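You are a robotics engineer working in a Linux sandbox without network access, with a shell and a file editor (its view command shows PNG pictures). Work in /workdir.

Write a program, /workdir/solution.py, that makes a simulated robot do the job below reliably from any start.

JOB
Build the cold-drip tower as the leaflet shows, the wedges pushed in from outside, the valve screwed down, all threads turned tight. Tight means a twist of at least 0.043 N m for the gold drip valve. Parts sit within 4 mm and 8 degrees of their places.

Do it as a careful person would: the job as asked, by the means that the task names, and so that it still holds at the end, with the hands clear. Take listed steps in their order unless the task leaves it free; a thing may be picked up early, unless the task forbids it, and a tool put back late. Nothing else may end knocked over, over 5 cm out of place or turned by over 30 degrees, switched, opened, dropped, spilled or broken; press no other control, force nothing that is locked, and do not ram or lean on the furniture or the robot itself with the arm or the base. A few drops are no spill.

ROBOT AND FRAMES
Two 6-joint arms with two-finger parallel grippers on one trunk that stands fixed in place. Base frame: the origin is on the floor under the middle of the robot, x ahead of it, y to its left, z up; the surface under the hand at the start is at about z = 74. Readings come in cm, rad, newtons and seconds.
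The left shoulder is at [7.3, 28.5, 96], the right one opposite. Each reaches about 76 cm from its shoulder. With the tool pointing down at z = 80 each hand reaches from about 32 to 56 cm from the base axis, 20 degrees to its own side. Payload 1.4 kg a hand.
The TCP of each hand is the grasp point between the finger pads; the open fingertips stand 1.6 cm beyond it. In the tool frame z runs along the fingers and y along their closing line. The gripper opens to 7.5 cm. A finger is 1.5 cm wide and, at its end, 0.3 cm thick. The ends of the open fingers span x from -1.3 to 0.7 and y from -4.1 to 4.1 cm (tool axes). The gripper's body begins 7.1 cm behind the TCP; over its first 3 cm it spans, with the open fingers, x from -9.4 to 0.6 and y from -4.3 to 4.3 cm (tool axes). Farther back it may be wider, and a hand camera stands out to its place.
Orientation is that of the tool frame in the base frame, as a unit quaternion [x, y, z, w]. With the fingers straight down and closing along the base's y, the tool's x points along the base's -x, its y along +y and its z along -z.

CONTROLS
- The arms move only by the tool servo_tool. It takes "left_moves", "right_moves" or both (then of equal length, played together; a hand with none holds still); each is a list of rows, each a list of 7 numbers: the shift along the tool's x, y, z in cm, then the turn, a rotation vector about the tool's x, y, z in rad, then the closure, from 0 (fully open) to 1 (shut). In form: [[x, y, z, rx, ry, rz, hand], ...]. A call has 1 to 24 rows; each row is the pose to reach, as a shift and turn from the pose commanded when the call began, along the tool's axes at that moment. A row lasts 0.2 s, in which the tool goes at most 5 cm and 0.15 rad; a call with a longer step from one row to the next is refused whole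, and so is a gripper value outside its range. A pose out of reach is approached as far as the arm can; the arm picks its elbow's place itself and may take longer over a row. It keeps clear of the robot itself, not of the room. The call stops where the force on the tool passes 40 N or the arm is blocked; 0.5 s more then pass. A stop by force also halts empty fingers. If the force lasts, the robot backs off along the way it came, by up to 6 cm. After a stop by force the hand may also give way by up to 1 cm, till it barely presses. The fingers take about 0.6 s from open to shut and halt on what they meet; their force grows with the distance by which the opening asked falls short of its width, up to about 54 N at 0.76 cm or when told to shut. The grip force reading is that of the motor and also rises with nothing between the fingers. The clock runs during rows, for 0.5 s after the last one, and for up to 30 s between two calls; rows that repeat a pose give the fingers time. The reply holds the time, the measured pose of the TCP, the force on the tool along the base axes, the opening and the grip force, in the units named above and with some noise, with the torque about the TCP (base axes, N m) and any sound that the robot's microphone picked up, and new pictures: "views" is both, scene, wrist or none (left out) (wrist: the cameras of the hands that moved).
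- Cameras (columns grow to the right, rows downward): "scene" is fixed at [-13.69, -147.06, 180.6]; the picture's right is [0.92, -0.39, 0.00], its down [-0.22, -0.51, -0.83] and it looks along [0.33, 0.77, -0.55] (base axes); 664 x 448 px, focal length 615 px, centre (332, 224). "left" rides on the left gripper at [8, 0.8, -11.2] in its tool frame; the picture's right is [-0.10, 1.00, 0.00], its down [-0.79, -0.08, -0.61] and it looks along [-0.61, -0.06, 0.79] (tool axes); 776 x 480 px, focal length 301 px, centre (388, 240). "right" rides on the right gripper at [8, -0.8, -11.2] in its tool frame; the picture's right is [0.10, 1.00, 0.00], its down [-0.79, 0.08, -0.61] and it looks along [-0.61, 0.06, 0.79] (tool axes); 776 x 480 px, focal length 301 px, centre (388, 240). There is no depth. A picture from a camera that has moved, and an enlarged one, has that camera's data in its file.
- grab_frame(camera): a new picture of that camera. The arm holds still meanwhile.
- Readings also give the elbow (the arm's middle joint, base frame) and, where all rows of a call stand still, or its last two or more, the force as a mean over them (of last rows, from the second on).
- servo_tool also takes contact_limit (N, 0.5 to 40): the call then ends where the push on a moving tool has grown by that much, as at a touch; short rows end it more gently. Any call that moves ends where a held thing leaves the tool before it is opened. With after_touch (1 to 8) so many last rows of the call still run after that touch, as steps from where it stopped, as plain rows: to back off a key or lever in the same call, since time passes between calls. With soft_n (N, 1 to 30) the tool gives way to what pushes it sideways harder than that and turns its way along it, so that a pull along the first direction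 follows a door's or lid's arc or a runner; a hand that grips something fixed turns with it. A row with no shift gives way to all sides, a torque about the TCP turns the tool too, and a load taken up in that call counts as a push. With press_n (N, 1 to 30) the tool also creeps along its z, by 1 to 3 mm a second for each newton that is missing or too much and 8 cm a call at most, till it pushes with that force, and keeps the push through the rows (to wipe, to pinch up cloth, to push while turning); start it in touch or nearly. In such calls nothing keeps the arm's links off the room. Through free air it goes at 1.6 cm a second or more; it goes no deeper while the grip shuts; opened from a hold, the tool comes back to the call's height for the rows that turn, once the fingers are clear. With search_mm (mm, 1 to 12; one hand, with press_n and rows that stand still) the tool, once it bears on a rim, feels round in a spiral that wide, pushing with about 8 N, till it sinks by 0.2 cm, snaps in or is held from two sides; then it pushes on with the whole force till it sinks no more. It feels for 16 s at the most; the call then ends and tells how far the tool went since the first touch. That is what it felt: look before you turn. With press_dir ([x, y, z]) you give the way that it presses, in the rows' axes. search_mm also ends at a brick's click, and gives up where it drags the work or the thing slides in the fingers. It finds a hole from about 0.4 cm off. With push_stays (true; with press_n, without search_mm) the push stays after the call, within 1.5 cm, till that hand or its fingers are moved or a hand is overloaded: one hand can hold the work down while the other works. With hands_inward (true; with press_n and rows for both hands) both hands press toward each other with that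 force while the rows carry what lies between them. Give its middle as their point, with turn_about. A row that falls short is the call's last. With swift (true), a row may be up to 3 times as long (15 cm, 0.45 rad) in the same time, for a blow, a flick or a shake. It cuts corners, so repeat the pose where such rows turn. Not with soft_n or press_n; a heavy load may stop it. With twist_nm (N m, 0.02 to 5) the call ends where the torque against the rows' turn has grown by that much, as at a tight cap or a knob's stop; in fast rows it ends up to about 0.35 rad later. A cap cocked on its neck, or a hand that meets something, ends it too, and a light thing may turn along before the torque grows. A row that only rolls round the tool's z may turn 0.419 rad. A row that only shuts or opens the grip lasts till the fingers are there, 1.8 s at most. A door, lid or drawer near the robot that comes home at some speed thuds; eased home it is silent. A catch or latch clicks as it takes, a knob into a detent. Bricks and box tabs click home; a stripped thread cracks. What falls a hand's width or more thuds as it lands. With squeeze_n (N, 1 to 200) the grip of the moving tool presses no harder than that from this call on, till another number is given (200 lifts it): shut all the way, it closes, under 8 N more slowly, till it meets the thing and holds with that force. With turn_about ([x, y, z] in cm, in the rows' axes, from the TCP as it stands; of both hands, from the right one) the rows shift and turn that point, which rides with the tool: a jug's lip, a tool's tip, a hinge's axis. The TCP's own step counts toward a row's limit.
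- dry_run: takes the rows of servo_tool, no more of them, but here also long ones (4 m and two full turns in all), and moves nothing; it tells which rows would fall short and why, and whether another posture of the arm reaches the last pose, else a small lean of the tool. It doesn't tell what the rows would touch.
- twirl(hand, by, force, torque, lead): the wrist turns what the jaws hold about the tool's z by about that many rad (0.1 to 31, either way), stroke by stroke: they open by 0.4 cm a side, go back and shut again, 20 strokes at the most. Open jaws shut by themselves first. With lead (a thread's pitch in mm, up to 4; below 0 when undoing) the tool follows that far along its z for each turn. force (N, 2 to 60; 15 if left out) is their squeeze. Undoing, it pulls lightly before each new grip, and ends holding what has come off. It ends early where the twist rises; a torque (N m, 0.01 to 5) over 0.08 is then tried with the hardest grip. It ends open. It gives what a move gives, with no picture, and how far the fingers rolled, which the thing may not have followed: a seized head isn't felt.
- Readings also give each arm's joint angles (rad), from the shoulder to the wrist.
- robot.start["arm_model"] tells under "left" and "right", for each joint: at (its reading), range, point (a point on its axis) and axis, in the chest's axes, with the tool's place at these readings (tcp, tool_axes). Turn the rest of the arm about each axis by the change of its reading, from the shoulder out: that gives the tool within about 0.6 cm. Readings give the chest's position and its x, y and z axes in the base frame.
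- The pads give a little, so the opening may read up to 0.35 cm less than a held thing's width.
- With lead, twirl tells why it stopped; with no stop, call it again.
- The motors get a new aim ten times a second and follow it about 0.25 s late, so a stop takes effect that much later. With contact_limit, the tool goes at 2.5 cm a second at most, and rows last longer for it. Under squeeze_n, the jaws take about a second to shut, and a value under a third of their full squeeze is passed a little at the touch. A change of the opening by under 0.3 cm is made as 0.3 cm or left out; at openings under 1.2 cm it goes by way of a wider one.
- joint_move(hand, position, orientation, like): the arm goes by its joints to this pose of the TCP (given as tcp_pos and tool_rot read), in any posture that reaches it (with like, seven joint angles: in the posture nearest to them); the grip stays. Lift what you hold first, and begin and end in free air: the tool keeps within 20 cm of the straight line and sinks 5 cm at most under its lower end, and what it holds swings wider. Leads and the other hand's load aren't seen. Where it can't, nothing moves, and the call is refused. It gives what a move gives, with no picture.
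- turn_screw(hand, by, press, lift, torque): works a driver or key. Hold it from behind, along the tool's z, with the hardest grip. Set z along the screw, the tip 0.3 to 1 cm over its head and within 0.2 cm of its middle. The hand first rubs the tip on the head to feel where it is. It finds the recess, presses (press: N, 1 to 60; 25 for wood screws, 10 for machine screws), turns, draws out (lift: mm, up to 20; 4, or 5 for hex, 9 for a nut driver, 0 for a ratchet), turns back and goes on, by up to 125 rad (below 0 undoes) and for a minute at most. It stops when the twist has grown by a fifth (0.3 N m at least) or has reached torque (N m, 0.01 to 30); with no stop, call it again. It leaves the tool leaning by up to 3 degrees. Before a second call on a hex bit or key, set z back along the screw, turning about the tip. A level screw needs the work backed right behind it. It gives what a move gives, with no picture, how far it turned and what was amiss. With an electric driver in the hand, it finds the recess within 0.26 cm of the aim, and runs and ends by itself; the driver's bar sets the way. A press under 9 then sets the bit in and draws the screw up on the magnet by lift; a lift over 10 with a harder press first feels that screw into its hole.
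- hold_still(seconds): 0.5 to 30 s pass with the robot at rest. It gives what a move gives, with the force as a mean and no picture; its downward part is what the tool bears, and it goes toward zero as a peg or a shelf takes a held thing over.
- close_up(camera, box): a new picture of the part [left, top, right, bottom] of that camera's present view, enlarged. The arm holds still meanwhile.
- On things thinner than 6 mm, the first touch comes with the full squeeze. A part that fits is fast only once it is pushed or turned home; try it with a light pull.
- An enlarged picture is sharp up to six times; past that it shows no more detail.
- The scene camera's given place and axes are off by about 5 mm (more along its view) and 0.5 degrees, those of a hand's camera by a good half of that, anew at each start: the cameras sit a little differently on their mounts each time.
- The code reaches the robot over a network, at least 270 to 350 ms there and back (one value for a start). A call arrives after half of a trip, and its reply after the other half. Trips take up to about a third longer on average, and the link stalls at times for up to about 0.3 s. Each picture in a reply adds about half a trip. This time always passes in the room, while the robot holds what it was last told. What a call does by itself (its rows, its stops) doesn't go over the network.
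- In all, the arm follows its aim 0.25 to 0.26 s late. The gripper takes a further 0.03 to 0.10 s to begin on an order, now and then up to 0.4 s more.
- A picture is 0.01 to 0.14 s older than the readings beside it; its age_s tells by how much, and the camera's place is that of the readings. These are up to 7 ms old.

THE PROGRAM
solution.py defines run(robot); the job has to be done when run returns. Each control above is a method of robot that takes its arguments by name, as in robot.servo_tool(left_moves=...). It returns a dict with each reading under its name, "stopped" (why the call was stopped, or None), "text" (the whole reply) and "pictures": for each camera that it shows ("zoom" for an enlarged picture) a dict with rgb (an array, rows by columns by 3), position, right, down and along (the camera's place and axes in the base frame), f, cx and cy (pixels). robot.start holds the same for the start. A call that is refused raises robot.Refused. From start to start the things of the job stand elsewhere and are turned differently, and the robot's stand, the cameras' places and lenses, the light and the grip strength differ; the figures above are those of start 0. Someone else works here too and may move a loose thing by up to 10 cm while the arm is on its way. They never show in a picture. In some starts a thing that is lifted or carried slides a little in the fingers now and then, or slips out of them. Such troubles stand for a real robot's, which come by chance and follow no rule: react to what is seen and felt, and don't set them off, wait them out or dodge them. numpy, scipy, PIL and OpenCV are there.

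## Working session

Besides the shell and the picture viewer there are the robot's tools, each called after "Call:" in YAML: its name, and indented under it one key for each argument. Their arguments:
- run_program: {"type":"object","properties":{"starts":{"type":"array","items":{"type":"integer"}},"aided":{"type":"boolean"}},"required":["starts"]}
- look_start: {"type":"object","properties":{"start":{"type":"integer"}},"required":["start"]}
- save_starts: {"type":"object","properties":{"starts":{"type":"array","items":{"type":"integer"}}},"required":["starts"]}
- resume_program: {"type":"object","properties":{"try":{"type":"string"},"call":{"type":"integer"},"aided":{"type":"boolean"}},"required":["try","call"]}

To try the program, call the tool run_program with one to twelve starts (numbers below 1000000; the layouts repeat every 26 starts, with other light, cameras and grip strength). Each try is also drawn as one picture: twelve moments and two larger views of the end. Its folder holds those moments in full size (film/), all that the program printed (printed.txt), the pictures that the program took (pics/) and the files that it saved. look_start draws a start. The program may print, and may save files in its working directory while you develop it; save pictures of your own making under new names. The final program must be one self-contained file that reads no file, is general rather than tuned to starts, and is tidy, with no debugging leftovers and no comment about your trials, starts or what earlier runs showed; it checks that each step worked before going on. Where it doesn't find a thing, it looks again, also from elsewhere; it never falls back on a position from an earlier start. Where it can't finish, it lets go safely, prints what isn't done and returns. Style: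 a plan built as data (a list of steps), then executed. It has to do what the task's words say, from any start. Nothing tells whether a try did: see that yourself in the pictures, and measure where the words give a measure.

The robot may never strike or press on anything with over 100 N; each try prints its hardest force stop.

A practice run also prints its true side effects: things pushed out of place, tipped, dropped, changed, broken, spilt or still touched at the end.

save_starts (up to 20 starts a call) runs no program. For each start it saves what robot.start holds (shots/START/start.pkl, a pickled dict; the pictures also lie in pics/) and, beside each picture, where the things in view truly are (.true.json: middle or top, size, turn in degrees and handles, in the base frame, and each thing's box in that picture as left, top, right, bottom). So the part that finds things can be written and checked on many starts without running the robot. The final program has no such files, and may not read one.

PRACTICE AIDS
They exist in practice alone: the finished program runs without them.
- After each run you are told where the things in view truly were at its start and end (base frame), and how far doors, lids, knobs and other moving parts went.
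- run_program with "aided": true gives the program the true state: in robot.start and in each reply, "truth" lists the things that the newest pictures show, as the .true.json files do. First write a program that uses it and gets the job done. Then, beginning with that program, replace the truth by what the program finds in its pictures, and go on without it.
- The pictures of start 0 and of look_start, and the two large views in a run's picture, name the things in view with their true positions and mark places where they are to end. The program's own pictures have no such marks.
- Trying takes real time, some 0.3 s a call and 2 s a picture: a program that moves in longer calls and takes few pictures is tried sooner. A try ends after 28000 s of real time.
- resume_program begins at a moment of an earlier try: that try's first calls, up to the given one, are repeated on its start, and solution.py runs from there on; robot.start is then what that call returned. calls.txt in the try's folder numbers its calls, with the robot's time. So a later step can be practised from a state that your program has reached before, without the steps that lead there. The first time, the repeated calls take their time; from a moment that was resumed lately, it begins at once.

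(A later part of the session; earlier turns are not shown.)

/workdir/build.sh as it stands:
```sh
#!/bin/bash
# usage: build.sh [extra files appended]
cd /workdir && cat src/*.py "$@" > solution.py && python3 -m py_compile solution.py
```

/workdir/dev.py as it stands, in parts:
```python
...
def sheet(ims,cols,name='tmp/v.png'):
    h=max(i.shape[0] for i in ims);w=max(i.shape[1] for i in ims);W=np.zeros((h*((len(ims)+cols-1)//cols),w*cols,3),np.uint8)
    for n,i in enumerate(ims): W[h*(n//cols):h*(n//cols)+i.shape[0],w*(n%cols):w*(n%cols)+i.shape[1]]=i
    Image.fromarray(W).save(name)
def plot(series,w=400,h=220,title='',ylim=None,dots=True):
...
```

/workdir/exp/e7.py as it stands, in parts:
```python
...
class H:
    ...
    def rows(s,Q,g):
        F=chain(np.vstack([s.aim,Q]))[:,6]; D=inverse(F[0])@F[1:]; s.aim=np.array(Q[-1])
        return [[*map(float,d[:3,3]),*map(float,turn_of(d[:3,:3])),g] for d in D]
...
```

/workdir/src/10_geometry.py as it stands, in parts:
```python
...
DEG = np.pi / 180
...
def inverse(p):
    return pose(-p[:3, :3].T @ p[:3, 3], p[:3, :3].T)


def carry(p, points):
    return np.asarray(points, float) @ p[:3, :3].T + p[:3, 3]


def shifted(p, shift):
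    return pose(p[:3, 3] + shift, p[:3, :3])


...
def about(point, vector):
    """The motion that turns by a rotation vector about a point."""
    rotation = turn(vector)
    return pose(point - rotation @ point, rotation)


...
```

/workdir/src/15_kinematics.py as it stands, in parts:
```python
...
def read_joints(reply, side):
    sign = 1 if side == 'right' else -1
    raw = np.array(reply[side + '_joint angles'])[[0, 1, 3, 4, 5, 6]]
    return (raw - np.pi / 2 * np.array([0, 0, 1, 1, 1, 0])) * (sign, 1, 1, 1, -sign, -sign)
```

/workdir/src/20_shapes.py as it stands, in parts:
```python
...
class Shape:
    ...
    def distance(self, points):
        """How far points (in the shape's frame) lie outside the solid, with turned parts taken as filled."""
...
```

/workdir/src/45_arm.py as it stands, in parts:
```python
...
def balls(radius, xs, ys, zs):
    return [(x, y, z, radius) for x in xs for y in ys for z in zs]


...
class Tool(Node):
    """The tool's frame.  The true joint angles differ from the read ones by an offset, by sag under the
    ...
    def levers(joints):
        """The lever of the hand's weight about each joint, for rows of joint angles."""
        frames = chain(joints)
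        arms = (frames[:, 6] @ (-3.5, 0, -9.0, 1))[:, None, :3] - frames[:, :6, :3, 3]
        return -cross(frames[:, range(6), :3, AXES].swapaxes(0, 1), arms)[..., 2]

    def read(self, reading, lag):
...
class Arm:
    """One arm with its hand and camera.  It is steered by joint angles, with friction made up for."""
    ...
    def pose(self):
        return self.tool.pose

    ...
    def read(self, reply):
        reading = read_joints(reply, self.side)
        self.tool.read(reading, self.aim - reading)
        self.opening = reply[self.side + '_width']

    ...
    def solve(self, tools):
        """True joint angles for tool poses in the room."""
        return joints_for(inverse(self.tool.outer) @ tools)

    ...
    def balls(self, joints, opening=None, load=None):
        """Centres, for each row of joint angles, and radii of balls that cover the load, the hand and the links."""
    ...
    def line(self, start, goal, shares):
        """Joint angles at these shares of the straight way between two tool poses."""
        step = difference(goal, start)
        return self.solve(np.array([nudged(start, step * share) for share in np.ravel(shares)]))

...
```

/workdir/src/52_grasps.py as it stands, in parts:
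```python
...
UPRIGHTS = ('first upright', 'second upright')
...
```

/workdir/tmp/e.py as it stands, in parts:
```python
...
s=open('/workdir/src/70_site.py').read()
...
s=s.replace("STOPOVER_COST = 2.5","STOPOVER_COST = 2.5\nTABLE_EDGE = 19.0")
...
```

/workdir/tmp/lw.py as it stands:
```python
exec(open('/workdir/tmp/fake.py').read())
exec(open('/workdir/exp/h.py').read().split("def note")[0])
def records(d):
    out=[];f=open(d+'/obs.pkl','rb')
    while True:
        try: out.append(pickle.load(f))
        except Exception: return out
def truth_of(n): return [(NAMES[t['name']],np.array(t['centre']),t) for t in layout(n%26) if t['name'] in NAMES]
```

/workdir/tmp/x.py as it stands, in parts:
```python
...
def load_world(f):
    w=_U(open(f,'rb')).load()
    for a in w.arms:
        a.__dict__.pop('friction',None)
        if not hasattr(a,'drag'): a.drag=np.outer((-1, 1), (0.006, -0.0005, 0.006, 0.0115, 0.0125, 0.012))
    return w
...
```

```bash
cd /workdir
cut -c1-175 runs/025_start1/log.txt | sed -n '1,400p' | grep -n "" | sed -n '22,62p'; echo; grep -vE "steer" runs/025_start0/log.txt | cut -c1-130 | grep -vE "STEP|PLACE"; tail -12 runs/025_start0/log.txt | cut -c1-190
```

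```text
22: 159  199.8   steer l upright z2.01 [ 1.6 -5.9  3. ] [-48  -9 -14] tol 1.2 F [5.0, -7.0, -0.4] w 1.15  l:bas99 l:upr100 r:bas85 r:upr89
23: 162  203.8   steer l upright z2.02 [ 1.6 -4.2  2.9] [-17   1 -23] tol 1.2 F [4.2, -7.0, 1.0] w 1.15  l:bas100 l:upr100 r:bas84 r:upr88
24: 165  207.1   steer l upright z2.05 [ 2.3 -3.4  2.6] [-16  -2 -30] tol 1.2 F [3.9, -5.5, -0.1] w 1.15  l:bas100 l:upr100 r:bas83 r:upr90
25: 168  210.4   steer l upright z2.21 [0.3 0.6 1.1] [ -6   3 -31] tol 1.2 F [4.9, -7.0, -0.5] w 1.15  l:bas- l:upr100 r:bas84 r:upr89
26: 171  213.6   steer l upright z1.47 [ 0.7 -0.4  1.4] [-2  0 -1] tol 1.0 F [-0.5, -0.1, 3.0] w 1.15  l:bas100 l:upr100 r:bas87 r:upr85
27: 174  216.8   steer l upright z0.45 [ 0.5 -0.4  0. ] [ 1 -1  0] tol 1.0 F [0.0, -0.9, 3.2] w 1.15  l:bas100 l:upr100 r:bas87 r:upr88
28: 178  222.4   check [ 0.4 -0.4 -0.1  1.2  2.1  3.6] as100 l:upr100 r:bas87 r:upr86
29: 179  224.8 SNAP first upright cpu 31
30: 179  224.8 STEP second upright
31: 179  224.8 PICK upright left cost 0.72 tilt 55 [59.5  13.83 86.31]
32: 185  235.8   steer l tool z19.74 [0.8 0.3 1.9] [ 4  5 -1] tol 5.0 F [-8.5, 3.2, -0.7] w 2.75  l:upr98 l:upr98
33: 187  239.1   steer l tool z18.29 [ 1.1 -0.3  0.3] [ 3  1 -2] tol 2.5 F [-8.8, 2.3, -1.2] w 2.75  l:upr99
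34: 189  242.2   steer l tool z17.08 [ 0.4  0.5 -0.2] [ 4  3 -4] tol 1.6 F [-9.0, 2.8, -0.1] w 2.75  l:upr99
35: 194  252.0   held [ 3.51  1.39 -1.23  1.96  8.17 11.68] w 1.15
36: 194  252.0 PLACE second upright
37: 203  266.1   cams [[39.0, -1.0, 95.0], [24.0, -31.0, 95.0]]
38: 206  269.9   steer l upright z2.68 [ 2.3 -2.1  0.1] [-5 -9 -5] tol 2.5 F [7.8, -6.1, 0.3] w 1.15 r:rac- l:bas- l:upr100 r:bas78 r:upr83 l:bas- l:upr100 r:bas78 r:upr88
39: 209  273.4   steer l upright z2.06 [ 4.3 -3.7  2.3] [-11 -16  -5] tol 1.2 F [-1.4, 2.3, 2.1] w 1.15  l:bas- l:upr100 r:bas83 r:upr86
40: 212  276.9   steer l upright z2.31 [-0.5  0.7 -0.2] [ 2 -2 -4] tol 1.2 F [-0.4, 0.6, 1.4] w 1.15  l:bas- l:upr100 r:bas75 r:upr88
41: 215  280.1   steer l upright z1.46 [0.3 0.3 1.3] [ 2 -3  0] tol 1.0 F [0.7, 0.1, 3.3] w 1.15  l:bas- l:upr100 r:bas84 r:upr85
42: 218  283.3   steer l upright z0.42 [1.1 1.1 0.2] [ 2 -7  2] tol 1.0 F [1.8, 0.1, 2.6] w 1.15  l:bas- l:upr100 r:bas85 r:upr90
43: 223  291.2   check [ 0.5  0.5  0.1  2.2 -3.6 11.6] l:bas- l:upr99 r:bas87 r:upr73
44: 224  293.6 SNAP second upright cpu 33
45: 224  293.6 STEP dish
46: 224  293.6 PICK dish right cost 1.95 tilt 15 [ 37.09 -33.51  74.74]
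47: 232  310.4   steer r tool z7.29 [-1.1 -1.9 -1.8] [-9  5 -2] tol 5.0 F [-0.6, 0.8, 1.9] w 7.5 ta95 r:upr79 r:lon95 r:res90 r:sho90 r:wed92 r:wed94 r:dis100 r:dis100
48: 234  314.0   steer r tool z4.49 [-0.3 -0.8 -0.8] [-1  7 -5] tol 2.5 F [0.3, 0.9, 3.3] w 7.5  r:dis92
49: 236  317.1   steer r tool z2.41 [-0.2 -0.4 -1.3] [-1  2  3] tol 1.6 F [0.1, 2.1, 4.3] w 7.5  r:dis93
50: 240  324.7   held [ 0.24 -0.03  1.03 -0.46  1.09 -5.08] w 5.69
51: 240  324.7 PLACE dish
52: 248  346.6   cams [[32.0, -4.0, 91.0]]
53: 251  356.2   steer r dish z2.22 [ 0.5 -6.1  4.7] [-22  -8  -1] tol 2.5 F [2.7, 5.8, -4.2] w 5.65  r:dis95 r:dis96 r:lon92 r:rac100 r:bas- r:dis80 r:bas19! r:dis90
54: 253  359.2   steer r dish z2.22 [ 0.5 -6.   4.7] [-24  -9  -1] tol 2.5 F [1.9, 4.6, -4.2] w 5.65  r:bas21! r:dis90
55: 255  361.9   steer r dish z2.13 [ 1.7 -2.2  1.7] [-13  -4   1] tol 1.0 F [0.3, 1.4, 2.9] w 5.65  r:bas30! r:dis92
56: 257  364.9   steer r dish z2.20 [ 0.6 -2.   0.9] [-12   6  12] tol 1.0 F [0.4, 1.6, 1.1] w 5.65  r:bas32! r:dis91
57: 259  367.9   steer r dish z2.34 [-0.3  0.8 -0.5] [ 0  4 -4] tol 1.0 F [0.5, 0.6, 1.6] w 5.65  r:bas37! r:dis95
58: 261  370.6   steer r dish z2.01 [-0.7  0.5 -4.1] [ 0  4 -2] tol 1.0 F [-3.6, -3.8, 5.5] w 5.65  r:bas41! r:dis72
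59: 263  373.6   steer r dish z1.98 [-0.5  0.6 -3.8] [ 2 11 12] tol 1.0 F [-2.6, -3.1, 5.1] w 5.65  r:bas38! r:dis68
60: 265  376.4   steer r dish z1.95 [-0.4  0.5 -3.5] [2 7 6] tol 1.0 F [-3.3, -1.9, 4.4] w 5.65  r:bas27! r:dis67
61: 267  379.1   steer r dish z2.36 [ 0.2 -1.4 -0.6] [-6  1 -3] tol 1.0 F [2.6, 3.1, -3.4] w 5.65  r:bas34! r:dis66
62: 269  381.9   steer r dish z2.32 [-0.5  0.7 -0.2] [ 4  4 -3] tol 1.0 F [-3.3, -3.5, 1.4] w 5.65  r:bas27! r:dis67

 122  135.6 SNAP look over the table cpu 25
 122  135.6 PICK base left cost 0.46 tilt 30 [40.88 -9.94 75.  ]
 140  180.1   held [-0.54 -0.02  1.31 -3.8  -3.02 -0.21] w 2.62
 144  184.1   cams [[36.0, 6.0, 84.0]]
 166  217.0   check [ 0.4  0.6 -0.5  4.4 -2.2 -4.9]  l:bas94
 167  218.8 SNAP set the base cpu 37
 167  218.8 PICK upright left cost 0.57 tilt 40 [50.81 19.55 86.31]
 187  252.0   held [ 0.15  0.97  1.09 -7.62 -5.35 -0.88] w 1.15
 196  267.3   cams [[25.0, -7.0, 100.0], [24.0, -41.0, 83.0]]
 242  319.8   check [ 0.2 -0.6 -0.2 -0.   0.9 -1.4] as100 l:upr100 r:bas89 r:upr98
 243  322.2 SNAP first upright cpu 41
 243  322.2 PICK upright left cost 0.57 tilt 40 [51.92 10.57 86.3 ]
 259  348.3   held [  0.55   1.71   0.78 -13.97   0.08  -2.1 ] w 1.15
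 267  358.7   cams [[35.0, 5.0, 100.0], [34.0, -31.0, 107.0]]
 322  421.2   check [-0.2 -0.2  0.2  6.4  3.1 -1.7] bas82 l:upr100 r:bas89 r:upr92
 323  423.7 SNAP second upright cpu 44
 323  423.7 PICK dish right cost 1.96 tilt 15 [ 26.85 -26.47  74.74]
 336  446.2   held [ 0.3  -0.06  0.99  6.34  4.86  1.65] w 5.71
 348  475.2   cams [[36.0, -9.0, 94.0], [39.0, 28.0, 86.0]]
 367  499.8   check [ 0.5 -0.4  0.2  1.5  0.3 12. ] :bas78 r:dis97 l:bas77 l:dis71
 368  502.2 SNAP dish cpu 48
 368  502.2 PICK carafe right cost 1.0 tilt 38 [ 58.15 -38.15  77.1 ]
 384  530.6   held [-0.62 -0.03 -0.69 -1.74  6.36  0.56] w 4.87
 395  549.7   cams [[29.0, -3.0, 99.0], [33.0, 14.0, 105.0]]
 427  590.9   check [ 0.  -0.4  0.1 -0.9 -1.5 -5.8] :dis90 r:car83 l:dis88 l:car79
 428  593.4 SNAP carafe cpu 51
 428  593.4 PICK collar right cost 0.79 tilt 15 [ 43.79 -55.67  74.96]
 445  625.2   held [ 0.36  0.09  0.22 -0.3  -2.85 -3.53] w 4.62
 459  662.1   cams [[44.0, -12.0, 107.0], [11.0, 14.0, 96.0]]
 475  685.4   check [ -0.    0.2  -0.1  -2.5  -8.3 -18.1] :car51 r:col85 l:car75 l:col58
 476  687.8 SNAP collar cpu 54
 476  687.8 PICK short shelf right cost 3.02 tilt 50 [29.1  20.39 75.87]
 492  720.2   held [-0.79  0.01  0.07  3.92 -5.99 -4.81] w 5.74
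 505  738.7   cams [[26.0, -28.0, 103.0], [25.0, 3.0, 115.0]]
 591  819.8   check [-0.6 -1.6 -1.7 -5.1 -3.6 -3.5] :sho97 l:upr- l:upr17! l:sho75
 592  823.4 SNAP short shelf cpu 62
 592  823.4 PICK brewing glass right cost 1.7 tilt 30 [ 57.92 -17.79  76.65]
 611  856.1   held [  1.71   0.08   1.82   0.13 -14.32   0.48] w 5.49
 622  880.5   cams [[38.0, -26.0, 98.0], [27.0, 13.0, 103.0]]
 644  911.4   check [ 0.7  1.  -0.6 -0.6  3.9 -1.7] :sho85 r:bre82 l:sho91 l:bre62
 645  914.1 SNAP brewing glass cpu 67
 645  914.1 PICK basket right cost 0.75 tilt 10 [ 22.84 -35.97  76.35]
 661  940.3   held [ 0.47  0.31 -0.7  -4.03  9.27  3.55] w 5.46
 673  968.0   cams [[34.0, -19.0, 107.0], [32.0, 10.0, 98.0]]
 698  998.8   check [ 0.6  0.3 -0.2  0.8  2.   1.7] :bre75 r:bas80 l:bre60 l:bas63
 699 1001.4 SNAP basket cpu 72
 699 1001.4 PICK spreader right cost 1.81 tilt 30 [ 47.61 -37.93  75.  ]
 716 1032.2   held [-0.38  0.15  0.48 -2.61  4.79 -0.91] w 1.5
 729 1061.2   cams [[30.0, -19.0, 101.0], [29.0, 9.0, 106.0]]
 748 1085.5   check [ 0.6  0.8  0.1  1.7 -1.6  4.7] :bas71 r:spr95 l:bas71 l:spr92
 749 1088.0 SNAP spreader cpu 76
 749 1088.0 PICK long shelf right cost 0.32 tilt 38 [38.03 19.04 75.79]
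 765 1120.7   held [-1.89  0.08 -0.66  5.61 -5.34 -0.5 ] w 5.71
 778 1141.5   cams [[32.0, -22.0, 106.0], [26.0, 15.0, 114.0]]
 809 1171.4   check [ 0.8 -1.5 -0.3 -4.  -2.8 -4.9] l:lon79 l:upr- l:upr93 l:lon98
 810 1175.1 SNAP long shelf cpu 80
 810 1175.1 PICK wedge right cost 2.4 tilt 10 [28.31 -8.72 74.9 ]
 819 1199.6 TROUBLE the wedge is not where it was
 820 1201.5 SNAP first wedge cpu 81
 778 1141.5   cams [[32.0, -22.0, 106.0], [26.0, 15.0, 114.0]]
 783 1146.5   steer r long shelf z24.53 [3.1 0.6 1.9] [  5 -12  -2] tol 2.5 F [5.6, 3.2, 2.0] w 5.71 78 r:upr- r:upr- r:lon97 l:upr95 l:upr- l:lon77 l:upr- l:upr99 l:lon90
 788 1150.8   steer r long shelf z24.40 [2.9 2.  3.2] [ 12 -11  -2] tol 2.5 F [1.7, 1.0, 0.8] w 5.71 75 r:upr- r:upr- r:lon91 l:upr96 l:upr- l:lon76 l:upr- l:upr99 l:lon88
 793 1155.4   steer r long shelf z24.31 [1.1 0.5 0.1] [ 3 -4 -3] tol 1.3 F [5.1, 1.4, 1.7] w 5.71 80 r:upr- r:upr- r:lon92 l:upr98 l:upr- l:lon83 l:upr- l:upr99 l:lon89
 798 1159.8   steer r long shelf z23.42 [ 1.1 -1.   2.1] [-2 -7 -4] tol 1.0 F [4.4, 0.9, 0.9] w 5.71 74 r:upr- r:upr- r:lon91 l:upr96 l:upr- l:lon78 l:upr- l:upr97 l:lon88
 803 1164.7   steer r long shelf z21.04 [-0.3 -0.5 -0.6] [ 0 -1  5] tol 1.0 F [0.6, 0.4, 3.7] w 5.71 9 r:upr- r:upr55 r:lon85 l:upr81 l:upr- l:lon80 l:upr- l:upr91 l:lon97
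 809 1171.4   check [ 0.8 -1.5 -0.3 -4.  -2.8 -4.9] l:lon79 l:upr- l:upr93 l:lon98
 810 1175.1 SNAP long shelf cpu 80
 810 1175.1 STEP first wedge
 810 1175.1 PICK wedge right cost 2.4 tilt 10 [28.31 -8.72 74.9 ]
 819 1199.6 TROUBLE the wedge is not where it was
 820 1201.5 SNAP first wedge cpu 81
```

View /workdir/runs/025_start0/film.png

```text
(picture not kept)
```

```bash
cd /workdir && cut -c1-175 runs/025_start1/log.txt | sed -n '1,22p'; cat > tmp/g4.py <<'E'
exec(open('/workdir/tmp/ov.py').read().split("if __name__")[0])
d=glob.glob('/workdir/runs/*'+sys.argv[1])[0];a,b=int(sys.argv[2]),int(sys.argv[3])
for r in records(d):
    if a<=r[1]<=b:
        if r[0]=='call': print(r[1],r[2],'t%.0f'%r[4]['time'],*[s[0]+str(np.round(p[:3,3],1))+' F'+str(r[4][s+'_force']) for s,p in zip(('left','right'),r[6])],r[4].get('sound') or '')
        if r[0]=='obs' and r[2] in sys.argv[4:]: print('    ',r[1],r[2],r[3],r[6][0][:3,3].round(2),'sup %.2f len %.0f'%r[6][2:4])
E
python3 tmp/g4.py 025_start1 222 251 base upright
```

```text
   0    0.0 STEP look over the table
 104  111.1 SNAP look over the table cpu 20
 104  111.1 STEP set the base
 105  120.5 SNAP set the base cpu 28
 105  120.5 STEP first upright
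 105  120.5 PICK upright left cost 0.57 tilt 40 [58.47 22.79 86.29]
 111  130.5   steer l tool z22.03 [2.8 1.7 5.1] [ -1 -12   3] tol 5.0 F [-9.1, 1.1, -1.7] w 2.71 :dis78 r:upr84 r:wed85 r:wed92 r:sta94 l:upr85 l:rac97 l:upr97 l:upr99
 113  133.8   steer l tool z20.09 [2.1 1.4 3.1] [ 1 -5  4] tol 2.5 F [-8.9, 1.1, -2.0] w 2.71  l:upr99
 115  136.6   steer l tool z20.40 [-0.  -0.2  0. ] [-5  5 -3] tol 2.5 F [-8.9, 1.8, -2.8] w 2.71  l:upr99
 117  139.7   steer l tool z18.88 [-2.3  3.1 -1.7] [3 7 5] tol 1.6 F [-9.8, 0.8, -2.1] w 2.71  l:upr99
 119  142.4   steer l tool z18.75 [ 0.8 -0.1 -0.3] [-11  -6  -8] tol 1.6 F [-7.4, 0.4, -1.1] w 2.71  l:upr99
 124  152.4   held [-1.71 -0.81  2.01  9.21 -9.17  3.16] w 1.15
 124  152.4 PLACE first upright
 135  173.0   cams [[25.0, -1.0, 100.0], [39.0, -45.0, 110.0]]
 138  177.0   steer l upright z2.39 [ 1.8 -6.3  3.2] [-16 -10  -5] tol 2.5 F [4.1, -6.7, 1.9] w 1.15 94 l:bas100 l:upr100 r:bas82 r:upr93 l:bas100 l:upr100 r:bas84 r:upr91
 141  180.2   steer l upright z2.40 [ 1.6 -3.   3.1] [-6 -6  6] tol 2.5 F [3.4, -6.9, 0.4] w 1.15  l:bas100 l:upr100 r:bas84 r:upr89
 144  183.4   steer l upright z2.23 [ 1.4 -2.1  0.9] [-7 -6  6] tol 1.2 F [1.1, -0.7, 1.6] w 1.15  l:bas100 l:upr100 r:bas85 r:upr90
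 147  186.7   steer l upright z2.28 [ 0.7 -0.7  0.3] [-3 -4  5] tol 1.2 F [1.3, -1.2, 2.3] w 1.15  l:bas100 l:upr100 r:bas84 r:upr89
 150  189.9   steer l upright z2.03 [-0.7  1.2 -4.2] [ -1   2 -20] tol 1.0 F [3.8, -4.3, 7.1] w 1.15  l:bas100 l:upr100 r:bas86 r:upr78
 153  193.2   steer l upright z2.02 [ 0.9 -1.6 -4.1] [-20  -9 -13] tol 1.0 F [-0.2, 2.3, 3.7] w 1.15  l:bas99 l:upr100 r:bas85 r:upr86
 156  196.6   steer l upright z2.00 [-1.8  3.2 -3.9] [ -9   8 -20] tol 1.0 F [2.9, -3.5, 6.6] w 1.15  l:bas99 l:upr100 r:bas86 r:upr78
 159  199.8   steer l upright z2.01 [ 1.6 -5.9  3. ] [-48  -9 -14] tol 1.2 F [5.0, -7.0, -0.4] w 1.15  l:bas99 l:upr100 r:bas85 r:upr89
     222 base None [ 32.37 -15.1   74.01] sup 0.00 len 0
     222 upright True [ 38.52 -15.71  74.38] sup 0.99 len 15
     223 base True [ 31.35 -15.74  74.01] sup 0.88 len 29
     223 upright True [ 38.47 -15.68  74.39] sup 0.74 len 25
224 hold_still t294 l[ 38.7 -10.3  97.2] F[-1.7, 0.5, -4.7] r[ 36.3 -29.6  90.5] F[-0.4, -2.1, 3.3] 
225 servo_tool t296 l[ 38.7 -10.3  97.2] F[-1.6, 0.9, -4.7] r[ 36.4 -29.5  90.4] F[-1.8, -1.7, 4.1] 
226 servo_tool t299 l[ 38.7 -10.3  97.2] F[-1.3, 0.1, -4.7] r[ 34.5 -26.5  84.6] F[0.7, -0.2, -6.1] 
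227 servo_tool t303 l[ 38.7 -10.3  97.2] F[-1.9, 0.6, -2.9] r[ 36.8 -29.2  81.1] F[-6.7, 1.0, 1.6] 
228 servo_tool t307 l[ 38.7 -10.3  97.2] F[-2.4, 0.3, -4.3] r[ 38.8 -31.7  84. ] F[-7.7, -0.8, 0.3] 
     229 base True [ 31.23 -15.75  74.01] sup 0.99 len 76
     229 upright True [ 24.1  -15.87  74.41] sup 0.79 len 25
231 servo_tool t310 l[ 38.7 -10.3  97.2] F[-1.6, 0.9, -3.6] r[ 38.3 -32.2  81.3] F[-0.6, 0.8, 1.9] 
233 servo_tool t314 l[ 38.7 -10.3  97.2] F[-1.9, 0.3, -5.1] r[ 37.7 -32.9  78.5] F[0.3, 0.9, 3.3] 
235 servo_tool t317 l[ 38.7 -10.3  97.2] F[-1.0, 0.8, -4.4] r[ 37.3 -33.4  76.4] F[0.1, 2.1, 4.3] 
237 servo_tool t320 l[ 38.7 -10.3  97.2] F[-1.7, 1.1, -4.6] r[ 37.3 -33.3  76.4] F[0.0, -0.1, 1.7] 
238 servo_tool t323 l[ 38.7 -10.3  97.2] F[-1.8, -0.2, -4.6] r[ 37.  -33.3  78.9] F[-1.1, 0.2, -4.1] 
239 servo_tool t325 l[ 38.7 -10.3  97.2] F[-2.3, 0.5, -3.7] r[ 36.6 -33.3  79.3] F[-0.8, 0.1, -3.5] 
241 servo_tool t330 l[42.9 33.4 99.7] F[6.1, 0.6, 2.9] r[ 36.6 -33.3  79.3] F[-0.3, 0.0, -4.6] 
242 servo_tool t334 l[14.7 49.8 99.6] F[2.2, 2.9, 3.5] r[ 36.6 -33.3  79.3] F[-0.7, 0.9, -5.0] 
243 servo_tool t338 l[14.7 49.8 99.6] F[3.3, 2.8, 3.2] r[ 28.7 -29.   91.9] F[5.2, 0.8, 0.9] 
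244 servo_tool t342 l[14.7 49.8 99.6] F[2.5, 2.9, 2.1] r[ 28.6  -7.2 121.9] F[1.1, -1.6, -5.4] 
245 servo_tool t347 l[14.7 49.8 99.6] F[1.6, 1.2, 2.8] r[31.2  0.5 78.6] F[-5.5, -9.2, 1.3] 
     248 base None [ 31.29 -15.8   74.  ] sup 0.00 len 0
249 servo_tool t352 l[14.7 49.8 99.6] F[2.9, 2.9, 3.3] r[31.1 -7.2 78.3] F[3.8, 7.7, -1.9] 
250 servo_tool t356 l[14.7 49.8 99.6] F[2.5, 2.7, 3.6] r[ 31.3 -14.8  78.5] F[2.7, 5.8, -4.2] 
     251 base False [ 31.25 -15.54  74.04] sup 0.19 len 27
```

```bash
cd /workdir && grep -E "steer l upright|short shelf z" runs/025_start0/log.txt | cut -c1-105; cat > tmp/g5.py <<'E'
exec(open('/workdir/tmp/ov.py').read().split("if __name__")[0])
d='/workdir/runs/025_start1';w=load_world(glob.glob(d+'/w_0224*')[0]);a=w.right;P={r[1]:r[6][1] for r in records(d) if r[0]=='call'}
for n0,n1 in ((243,244),(244,245),(245,249),(249,250)):
    Js=np.linspace(a.solve(P[n0]),a.solve(P[n1]),12) if n0<245 else a.line(P[n0],P[n1],np.linspace(0,1,12));c,rad=a.balls(Js,5.7)
    for k in UPRIGHTS:
        u=w.placed[k];G=np.array([u.shape.distance(carry(inverse(u.pose),x))-rad for x in c]);print(n0,n1,k,G.min(1).round(1),len(rad)-G.argmin(1)[G.min(1).argmin()])
    print(Js[-1])
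E
python3 tmp/g5.py
```

```text
 199  271.3   steer l upright z1.99 [ 2.  -2.7  7.1] [-17 -10  -1] tol 2.5 F [5.5, -10.5, 1.8] w 1.15 ed5
 202  274.6   steer l upright z2.06 [ 2.1 -1.7  6.4] [-12 -11  -9] tol 2.5 F [4.9, -9.1, -0.1] w 1.15  l:
 205  277.8   steer l upright z2.50 [-1.1  1.6 -2.1] [-4 -2 -4] tol 1.2 F [-1.3, 3.8, -3.5] w 1.15  l:bas
 208  281.0   steer l upright z2.18 [ 0.9 -1.5  1.1] [-12  -6  -4] tol 1.2 F [3.0, -5.4, 1.1] w 1.15  l:b
 211  284.2   steer l upright z2.27 [-0.7  1.   0.2] [-6 -2 -5] tol 1.2 F [2.6, -6.8, 1.9] w 1.15  l:bas1
 214  287.5   steer l upright z1.98 [ 2.   1.4 -3.9] [ 4 -4  7] tol 1.0 F [4.9, -9.6, 2.0] w 1.15  l:bas1
 217  290.9   steer l upright z1.96 [ 1.8  1.7 -3.9] [ 5 -3 19] tol 1.0 F [4.7, -9.3, 3.2] w 1.15  l:bas1
 220  294.3   steer l upright z1.96 [ 0.7  2.1 -3.9] [11 -3 -4] tol 1.0 F [-1.6, 0.5, 3.1] w 1.15  l:bas1
 223  297.7   steer l upright z2.03 [ 1.  -3.8  2.4] [-6 -2  7] tol 1.2 F [-5.9, 8.1, -3.8] w 1.15  l:bas
 226  300.9   steer l upright z2.54 [-0.1  0.  -2.8] [ 5 -1  3] tol 1.2 F [-4.8, 7.7, -2.7] w 1.15  l:bas
 229  304.1   steer l upright z2.22 [-0.5  1.3  0.4] [ 4 -2  3] tol 1.2 F [-4.4, 7.3, 0.0] w 1.15  l:bas1
 232  307.3   steer l upright z2.25 [-0.3  0.9  0.2] [ 4 -2  2] tol 1.2 F [-1.4, 3.0, -0.6] w 1.15  l:bas
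 235  310.6   steer l upright z1.28 [ 0.2 -0.6  2.8] [ 0 -5 -4] tol 1.0 F [1.6, 0.0, 2.8] w 1.15  l:bas10
 238  313.9   steer l upright z0.49 [ 0.4 -0.6 -0.7] [-2 -3 -3] tol 1.0 F [1.5, -0.3, 2.4] w 1.15  l:bas1
 270  362.7   steer l upright z2.59 [ 1.9 -2.3  0.8] [-1 -9 -7] tol 2.5 F [6.9, -4.2, 1.0] w 1.15 90 l:ba
 273  366.0   steer l upright z2.12 [ 0.9 -1.3  1.5] [ -1 -11  -7] tol 1.2 F [-0.2, 1.2, 2.7] w 1.15  l:b
 276  369.2   steer l upright z2.14 [ 1.  -1.2  1.4] [ -1 -11  -7] tol 1.2 F [-7.2, 7.1, -2.7] w 1.15  l:
 279  372.5   steer l upright z2.13 [ 1.  -1.2  1.4] [  0 -11  -7] tol 1.2 F [-6.0, 6.2, -2.1] w 1.15  l:
 282  375.8   steer l upright z2.57 [-2.5  2.3 -2.9] [ 8 -3 -6] tol 1.2 F [-6.2, 6.3, -3.1] w 1.15  l:bas
 285  379.0   steer l upright z2.20 [ 0.2 -1.1  0.8] [  0  -9 -10] tol 1.2 F [3.0, -1.0, 2.0] w 1.15  l:b
 288  382.3   steer l upright z2.00 [ 1.2 -2.  -4.2] [ 1 -2 -3] tol 1.0 F [7.0, -6.1, 2.8] w 1.15  l:bas9
 291  385.5   steer l upright z1.98 [ 1.1 -1.9 -4.1] [ 2 -1 -6] tol 1.0 F [-2.4, 2.7, 3.1] w 1.15  l:bas1
 294  388.8   steer l upright z1.98 [ 0.8 -1.9 -4.1] [  3  -2 -12] tol 1.0 F [-2.3, 1.7, 4.6] w 1.15  l:b
 297  392.0   steer l upright z2.03 [ 1.4 -1.2  2.5] [  6  -4 -16] tol 1.2 F [7.8, -6.2, 1.4] w 1.15  l:b
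 300  395.5   steer l upright z2.29 [-0.2  2.1 -0.2] [11  1  5] tol 1.2 F [-1.5, 2.3, -4.5] w 1.15  l:bas
 303  398.8   steer l upright z2.14 [ 2.6 -2.3  1.2] [-1 -3 13] tol 1.2 F [0.2, 0.7, -3.7] w 1.15  l:bas1
 306  402.0   steer l upright z2.14 [ 3.1 -1.5  1.2] [ 1 -4 14] tol 1.2 F [-1.2, 1.6, -3.7] w 1.15  l:bas
 309  405.5   steer l upright z2.20 [ 1.4 -0.5  0.7] [ 3  1 17] tol 1.2 F [0.1, 0.2, -2.1] w 1.15  l:bas1
 312  408.7   steer l upright z2.20 [ 0.9 -0.4  0.7] [ 4  2 18] tol 1.2 F [-0.6, 1.0, -3.5] w 1.15  l:bas
 315  411.9   steer l upright z1.42 [-0.1 -0.7  1.4] [ 0 -4 -5] tol 1.0 F [1.1, 0.8, 2.8] w 1.15  l:bas10
 318  415.2   steer l upright z0.36 [-0.1 -0.2  0.5] [ 3 -3 -4] tol 1.0 F [0.6, -0.3, 2.9] w 1.15  l:bas9
 510  744.5   steer r short shelf z24.49 [2.3 2.8 3.8] [ 17 -25   3] tol 2.5 F [-1.9, 2.2, 2.4] w 5.74 62
 515  749.1   steer r short shelf z24.59 [2.9 0.7 2.8] [ 11 -25  -9] tol 2.5 F [-0.1, 1.4, 1.8] w 5.74 52
 520  754.0   steer r short shelf z24.30 [3.2 0.7 1.6] [-1 -6 -8] tol 1.3 F [2.8, 0.2, 2.6] w 5.74 62 r:u
 525  758.3   steer r short shelf z23.95 [ 1.2 -0.3  5.1] [  0 -13  -5] tol 1.3 F [0.2, 1.0, 2.0] w 5.74 
 530  762.8   steer r short shelf z24.44 [-0.5  3.3  0.1] [7 1 8] tol 1.3 F [3.5, 0.3, 1.7] w 5.74 63 r:u
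 535  767.2   steer r short shelf z24.10 [-1.   2.6  3.5] [ 7 -7  5] tol 1.3 F [-1.2, 0.5, 1.5] w 5.74 61
 540  771.5   steer r short shelf z24.43 [0.2 1.6 0.2] [ 2 -2  2] tol 1.3 F [4.0, 0.7, 1.6] w 5.74 62 r:u
 545  775.9   steer r short shelf z24.04 [-0.5  0.3  4.2] [  1 -11   3] tol 1.3 F [1.1, 0.4, 1.7] w 5.74 
 550  780.2   steer r short shelf z23.56 [ 0.8 -0.   2. ] [  6 -14  -2] tol 1.0 F [1.2, 1.6, 1.8] w 5.74 
 555  784.9   steer r short shelf z21.07 [ 1.2 -0.6  2.7] [-1 -9  4] tol 1.0 F [-0.8, -0.2, 1.7] w 5.74 2
 560  789.3   steer r short shelf z21.05 [-0.1  0.5  2.9] [ 9 -2  4] tol 1.4 F [3.0, 1.2, 1.0] w 5.74 3 r
 565  793.6   steer r short shelf z21.43 [-0.   0.1 -1. ] [7 8 3] tol 1.4 F [4.6, 1.6, -0.6] w 5.74 3 r:u
 570  798.1   steer r short shelf z20.40 [ 0.8 -0.2  2.1] [ 6 -3 -2] tol 1.0 F [-0.9, 1.0, 3.5] w 5.74 3 
 575  803.2   steer r short shelf z17.26 [1.  0.3 1.9] [10  0 -2] tol 1.0 F [-0.4, 1.7, 3.7] w 5.74  r:up
 580  808.1   steer r short shelf z14.21 [1.3 0.8 2.9] [  2 -12  -2] tol 1.0 F [-0.3, -0.6, 3.0] w 5.74 r
 585  813.1   steer r short shelf z11.67 [-0.2 -0.8 -1.3] [-1  2 -3] tol 1.0 F [0.3, -2.7, 3.7] w 5.74 r:
243 244 first upright [ 4.8  4.6  5.   5.8  6.7  8.3  9.9 12.  14.6 15.  15.  15. ] 98
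243 244 second upright [ 5.7  4.8  5.4  5.8  5.4  6.   8.2 11.3 14.8 18.4 22.2 26. ] 60
[ 0.835 -0.238 -0.261 -0.456  0.082  0.618]
244 245 first upright [15.  15.  15.  15.  14.6 13.4 11.9 10.7 10.   9.2  7.8  6.6] 19
244 245 second upright [26.  23.3 20.8 18.7 16.5 14.1 12.  10.2  9.2  9.1  9.1  9.5] 23
[ 1.01   1.026 -0.412 -0.379 -0.132  0.562]
245 249 first upright [6.6 6.8 7.1 7.3 7.4 6.9 6.5 6.  5.6 5.3 5.  4.8] 23
245 249 second upright [9.5 9.  8.4 7.9 7.3 6.9 6.4 6.  5.6 5.3 5.1 4.9] 23
[ 0.905  0.783  0.065 -0.64  -0.15   0.665]
249 250 first upright [4.8 4.7 4.6 4.6 4.3 3.8 3.2 2.8 2.3 2.  1.7 1.5] 101
249 250 second upright [4.9 4.8 4.7 4.7 4.3 3.8 3.3 2.8 2.4 2.  1.7 1.5] 67
[ 0.761  0.603  0.382 -0.804 -0.17   0.814]
```

```bash
cd /workdir && ls runs/025_start1/film; python3 tmp/ov.py 025_start1 240 247 248 251; python3 - <<'E'
from PIL import Image
import glob
F=sorted(glob.glob('/workdir/runs/025_start1/film/*'));a=Image.open('/workdir/tmp/v.png');a=a.resize((900,a.size[1]*900//a.size[0]));W=Image.new('RGB',(1350,a.size[1]));W.paste(a,(0,0))
for i,f in enumerate([f for f in F if 290<int(f.split('_')[-1][:-5])<400][:2]): im=Image.open(f).resize((450,303));W.paste(im,(900,i*280));print(f)
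W.save('/workdir/tmp/v.png')
E
```

```text
00_0s.png
01_21s.png
02_46s.png
03_72s.png
04_99s.png
05_134s.png
06_160s.png
07_197s.png
08_245s.png
09_307s.png
10_382s.png
11_461s.png
/workdir/runs/025_start1/film/09_307s.png
/workdir/runs/025_start1/film/10_382s.png
```

View /workdir/tmp/v.png

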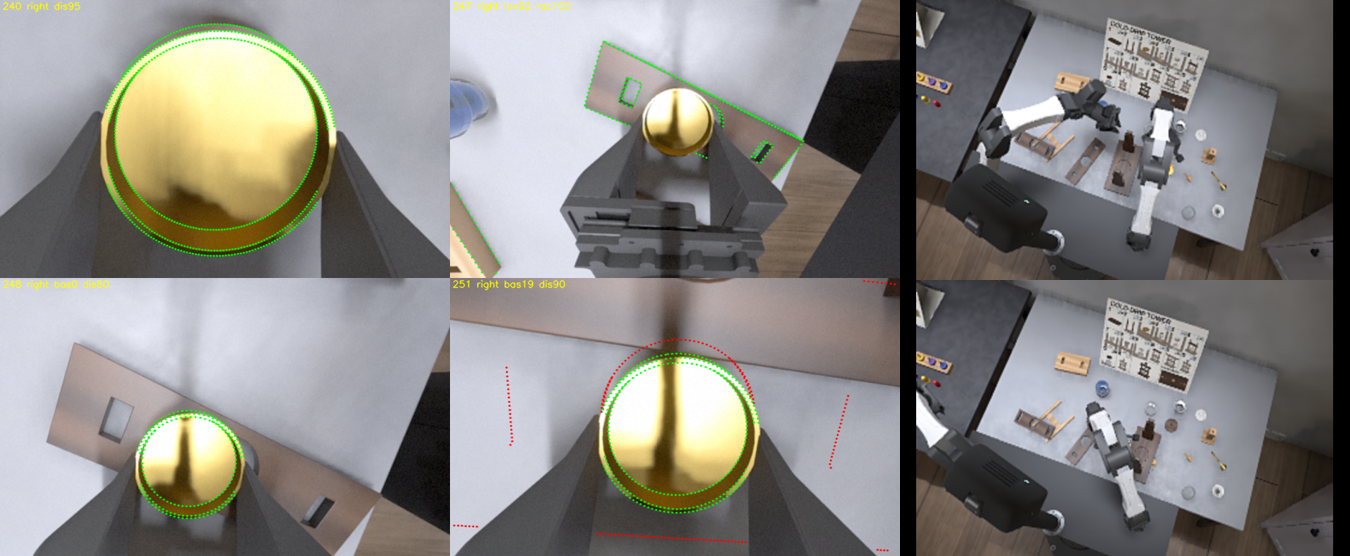

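```bash
cd /workdir && cat > exp/e13.py <<'E'

def run(robot):
    print(robot.start['time'])
E
./build.sh exp/e13.py; sed -n '240,254p' runs/025_start1/calls.txt | cut -c1-100; python3 tmp/g4.py 025_start0 700 820 wedge | grep -E "wedge|^81" | cut -c1-140
```

```text
240 325.0 s close_up
241 329.9 s servo_tool
242 334.5 s servo_tool
243 338.0 s servo_tool
244 342.2 s servo_tool
245 346.6 s servo_tool
246 346.9 s close_up
247 347.4 s grab_frame
248 347.9 s close_up
249 352.2 s servo_tool
250 356.2 s servo_tool
251 356.5 s close_up
252 359.2 s servo_tool
253 359.5 s close_up
254 361.9 s servo_tool
     774 wedge True [28.06 -8.92 74.02] sup 0.97 len 17
810 hold_still t1175 l[ 29.6   8.6 101.9] F[0.3, 0.6, 2.2] r[ 38.1 -13.1 100.4] F[-1.1, 0.7, -4.8] 
811 servo_tool t1180 l[32.4 37.3 99.4] F[-0.1, 0.1, -4.4] r[ 38.1 -13.  100.4] F[-0.7, 2.0, -4.5] 
812 servo_tool t1186 l[16.2 50.1 99.5] F[1.0, 0.2, -4.4] r[ 38.1 -13.  100.4] F[-0.7, 1.0, -4.4] 
813 servo_tool t1187 l[16.2 50.1 99.5] F[1.6, -0.4, -3.6] r[ 38.2 -13.2 100.4] F[-0.8, 0.6, -2.8] 
814 servo_tool t1190 l[16.2 50.1 99.5] F[0.6, -0.7, -4.2] r[ 27.8 -11.1 102.1] F[4.7, 1.3, 2.5] 
815 servo_tool t1193 l[16.2 50.1 99.5] F[0.8, -1.0, -3.5] r[ 24.8 -10.9  91.8] F[-3.5, -4.3, -2.9] 
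     816 wedge True [30.05  2.34 73.99] sup 0.90 len 15
     817 wedge True [28.03 -8.98 74.03] sup 0.77 len 14
818 servo_tool t1200 l[16.2 50.1 99.5] F[2.0, -0.7, -4.4] r[26.7 -9.7 81. ] F[-0.4, 1.6, 3.5] 
     819 wedge False [27.94 -8.85 73.99] sup 0.44 len 15
     819 wedge False [27.96 -8.92 74.02] sup 0.43 len 15
     819 wedge False [27.59 -8.86 74.36] sup 0.49 len 15
```

Call:
resume_program:
  try: "025_start1"
  call: 248

```text
start 1: the program ran to its end; ended at 348 s after 0 calls; force stops 0; side effects: dt dish is still touched; picture: runs/026_start1/film.png
truly, at the start (base frame, cm): walnut tower base middle [32.1, -15.6, 75.0], turned -179.0 degrees; walnut upright middle [59.0, 23.0, 86.3], turned -83.0 degrees; bamboo wedge middle [29.9, -27.2, 74.9], turned 36.0 degrees; walnut upright middle [60.1, 14.0, 86.3], turned -83.0 degrees; bamboo wedge middle [37.7, -42.7, 74.9], turned -123.0 degrees; short walnut shelf middle [28.5, 24.4, 75.6], turned -97.0 degrees; long walnut shelf middle [29.4, 1.0, 74.6], turned 161.0 degrees; gold drip dish middle [37.9, -33.1, 74.7], turned -64.0 degrees; small glass carafe middle [23.7, -46.7, 77.1], turned 171.0 degrees; white carafe collar middle [28.5, -58.1, 74.9], turned -112.0 degrees; short brewing glass middle [50.7, -21.6, 76.6], turned -37.0 degrees; steel tea basket middle [55.9, -33.4, 76.3], turned 91.0 degrees; white drip spreader middle [56.5, -43.3, 75.0], turned 107.0 degrees; tall blue water glass middle [51.3, 1.0, 77.7], turned 73.0 degrees; round walnut lid middle [47.7, -32.1, 74.8], turned 99.0 degrees; gold drip valve middle [40.5, -55.1, 74.8], turned -11.0 degrees
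truly, at the end (base frame, cm): walnut tower base middle [32.1, -15.5, 75.0], turned -179.0 degrees; walnut upright middle [24.9, -15.7, 86.3], turned -179.0 degrees; bamboo wedge middle [29.9, -27.2, 74.9], turned 36.0 degrees; walnut upright middle [39.3, -15.3, 86.3], turned -178.0 degrees; bamboo wedge middle [37.7, -42.7, 74.9], turned -123.0 degrees; short walnut shelf middle [28.5, 24.4, 75.6], turned -97.0 degrees; long walnut shelf middle [29.4, 1.0, 74.6], turned 161.0 degrees; gold drip dish middle [31.8, 0.4, 76.9], turned -14.0 degrees; small glass carafe middle [23.7, -46.7, 77.1], turned 171.0 degrees; white carafe collar middle [28.5, -58.1, 74.9], turned -112.0 degrees; short brewing glass middle [50.7, -21.6, 76.6], turned -37.0 degrees; steel tea basket middle [55.9, -33.4, 76.3], turned 91.0 degrees; white drip spreader middle [56.5, -43.3, 75.0], turned 107.0 degrees; tall blue water glass middle [51.3, 1.0, 77.7], turned 73.0 degrees; round walnut lid middle [47.7, -32.1, 74.8], turned 99.0 degrees; gold drip valve middle [40.5, -55.1, 74.8], turned -11.0 degrees
347.9
```

```bash
cd /workdir && cat >> tmp/g5.py <<'E'
print()
for n in (249,250,252,260):
    J=a.solve(P[n]);c,rad=a.balls(J,5.7);print(n,P[n][:3,3],'cam',carry(P[n],[8.4,0,-12]))
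    for k in UPRIGHTS:
        u=w.placed[k];up=about(w.placed['base'].pose[:3,3],Z*-3*DEG)@u.pose;up=shifted(up,(-.1,-8.1,0));G=u.shape.distance(carry(inverse(up),c[0]))-rad;print('  ',k,G.min().round(1),len(rad)-G.argmin(),c[0][G.argmin()])
for r in records(d):
    if r[0]=='call' and r[1] in (245,249,250,252,254): print(r[1],((r[5][1]-read_joints(r[4],'right'))*1e3).round())
E
python3 tmp/g5.py | tail -18
```

```text
249 [31.145 -7.226 78.257] cam [ 31.255 -12.343  91.982]
   first upright 8.3 20 [ 12.226 -22.658 103.444]
   second upright 10.0 23 [ 31.255 -12.343  91.982]
250 [ 31.289 -14.837  78.478] cam [ 31.472 -20.069  92.158]
   first upright 5.0 23 [ 31.472 -20.069  92.158]
   second upright 4.9 23 [ 31.472 -20.069  92.158]
252 [ 31.321 -14.856  78.473] cam [ 31.502 -20.095  92.15 ]
   first upright 5.0 23 [ 31.502 -20.095  92.15 ]
   second upright 4.8 23 [ 31.502 -20.095  92.15 ]
260 [ 31.455 -15.419  78.301] cam [ 31.423 -20.258  92.127]
   first upright 4.9 23 [ 31.423 -20.258  92.127]
   second upright 4.9 23 [ 31.423 -20.258  92.127]
245 [  6.  18. -14.  14. -19.  -8.]
249 [-11. -34.  18.   2. -24.  19.]
250 [-10. -33.  19.   1. -34.  14.]
252 [ -3. -29.   9.  35. -45.   7.]
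254 [ -7.  19.  11.  24. -33. -10.]
```

```bash
cd /workdir && cat > tmp/f2.py <<'E'
exec(open('/workdir/tmp/lw.py').read())
np.set_printoptions(precision=1,suppress=True,linewidth=170)
ims=[]
for run,side in (('025_start0',0),('025_start0',1),('025_start1',0)):
    R=[r for r in records('/workdir/runs/'+run) if r[0]=='call'];s=('left','right')[side];rows=[]
    for a,b in zip(R,R[1:]):
        if b[2]!='servo_tool' or np.abs(a[5][side]-b[5][side]).max()<1e-4: continue
        q0,q1=read_joints(a[4],s),read_joints(b[4],s);rows.append((b[1],q1-q0,b[5][side]-q1,Tool.levers(q1)[0],q1,b[4]['time']-a[4]['time']))
    N,D,G,L,Q,T=map(np.array,zip(*rows));band=np.array([6,-.5,6,11.5,12.5,12])+Arm.DRAG_PER_LEVER*1e3*np.abs(L)
    for j in range(6):
        res=G[:,j]*1e3*np.sign(D[:,j])-band[:,j];big=np.abs(D[:,j])>.1;mid=(np.abs(D[:,j])>.015)&~big;sm=(np.abs(D[:,j])>.004)&(np.abs(D[:,j])<=.015)
        print(run,s[0],j,*['%s%s %5.1f+-%4.1f n%-3d'%(nm,'+-'[sg<0],np.median(res[m&(D[:,j]*sg>0)]),res[m&(D[:,j]*sg>0)].std(),(m&(D[:,j]*sg>0)).sum()) for nm,m in (('big',big),('mid',mid),('sm',sm)) for sg in (1,-1)])
        if j in(1,2,3): mv=np.abs(D[:,j])>.004;ims.append(plot([(N[mv&(D[:,j]>0)],res[mv&(D[:,j]>0)]),(N[mv&(D[:,j]<0)],res[mv&(D[:,j]<0)])],460,200,'%s %s j%d'%(run,s,j),(-20,25),dots='only'))
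sheet(ims,3)
E
python3 tmp/f2.py 2>/dev/null
```

```text
025_start0 l 0 big+   0.8+- 3.3 n25  big-  -0.5+- 2.2 n22  mid+   0.4+- 1.4 n9   mid-  -1.6+- 0.3 n3   sm+   0.6+- 0.1 n2   sm-  -0.1+- 0.9 n3  
025_start0 l 1 big+  -2.3+- 4.9 n18  big-   4.9+- 3.5 n26  mid+  -1.3+- 4.4 n15  mid-   2.5+-13.4 n8   sm+  -4.3+- 6.5 n8   sm-  14.3+- 9.2 n5  
025_start0 l 2 big+  -1.5+- 3.3 n16  big-   3.8+- 5.1 n18  mid+  -3.1+- 4.2 n20  mid-   3.7+- 5.8 n16  sm+  -5.1+- 5.6 n9   sm-   4.1+- 9.9 n14 
025_start0 l 3 big+  -0.0+- 8.5 n25  big-   6.0+- 8.8 n22  mid+  -0.3+- 5.1 n14  mid-  11.1+- 7.7 n19  sm+   0.3+- 8.8 n4   sm-   9.2+- 8.1 n11 
025_start0 l 4 big+   0.7+- 2.8 n22  big-   4.6+- 6.7 n17  mid+   1.4+- 6.4 n8   mid-  -0.9+- 2.7 n11  sm+  -0.0+- 3.5 n6   sm-  -1.1+- 6.0 n10 
025_start0 l 5 big+   0.3+- 3.9 n21  big-   1.8+- 3.4 n22  mid+   1.9+- 2.5 n5   mid-   1.0+- 2.4 n15  sm+   2.5+- 2.5 n8   sm-  -0.3+- 5.0 n10 
025_start0 r 0 big+   0.5+- 2.3 n26  big-   1.1+- 2.8 n19  mid+   1.1+- 2.2 n15  mid-  -0.6+- 1.6 n10  sm+   1.0+- 0.7 n8   sm-   0.2+- 1.8 n14 
025_start0 r 1 big+  -1.1+- 3.5 n27  big-   2.5+- 4.6 n27  mid+  -0.6+- 3.7 n34  mid-  10.1+-12.2 n15  sm+  -3.0+- 5.3 n14  sm-   4.1+- 4.8 n6  
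025_start0 r 2 big+  -2.7+- 5.0 n24  big-   7.6+- 5.9 n22  mid+  -3.3+- 4.9 n33  mid-   5.2+- 4.7 n31  sm+  -6.7+- 5.0 n10  sm-   5.7+- 7.1 n4  
025_start0 r 3 big+   2.7+- 5.6 n33  big-   4.6+- 7.5 n28  mid+  -0.1+- 8.1 n14  mid-   1.4+- 6.5 n43  sm+   1.1+- 5.0 n5   sm-   2.1+- 8.2 n12 
025_start0 r 4 big+   2.0+- 4.7 n15  big-  -0.3+- 4.3 n16  mid+   1.5+- 3.8 n11  mid-  -0.3+- 6.0 n17  sm+   0.6+- 4.1 n26  sm-  -1.8+- 4.4 n22 
025_start0 r 5 big+   0.9+- 2.2 n21  big-   2.0+- 5.1 n23  mid+  -1.0+- 3.7 n13  mid-   1.6+- 2.6 n14  sm+   0.4+- 3.5 n20  sm-   2.7+- 2.8 n26 
025_start1 l 0 big+   2.7+- 3.6 n6   big-   2.2+- 3.3 n9   mid+   2.2+- 1.5 n8   mid-   nan+- nan n0   sm+   4.1+- 1.8 n2   sm-   nan+- nan n0  
025_start1 l 1 big+  -2.6+- 5.2 n7   big-   1.3+- 4.4 n11  mid+  -1.9+- 3.1 n6   mid-   2.6+- 5.3 n3   sm+  -5.0+-18.6 n7   sm-   9.9+- 3.1 n4  
025_start1 l 2 big+   2.2+- 5.8 n10  big-   2.4+- 7.0 n6   mid+  -2.6+- 6.6 n11  mid-   8.9+- 7.4 n13  sm+ -12.8+- 0.0 n1   sm-  -4.6+- 6.7 n2  
025_start1 l 3 big+  -2.5+- 4.1 n7   big-   4.8+- 4.7 n5   mid+  -4.4+- 8.1 n12  mid-   5.7+- 6.6 n17  sm+   1.1+- 0.0 n1   sm-   8.5+- 6.1 n7  
025_start1 l 4 big+  -1.8+- 3.4 n7   big-   2.3+- 3.9 n4   mid+  -0.9+- 1.0 n2   mid-  -1.3+- 3.3 n11  sm+   1.0+- 1.9 n2   sm-  -0.8+- 9.5 n6  
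025_start1 l 5 big+  -1.4+- 3.4 n7   big-   0.5+- 2.2 n7   mid+ -10.1+- 8.4 n3   mid-  -0.2+- 1.4 n6   sm+  -3.0+- 6.0 n5   sm-  -0.1+- 4.1 n6  
```

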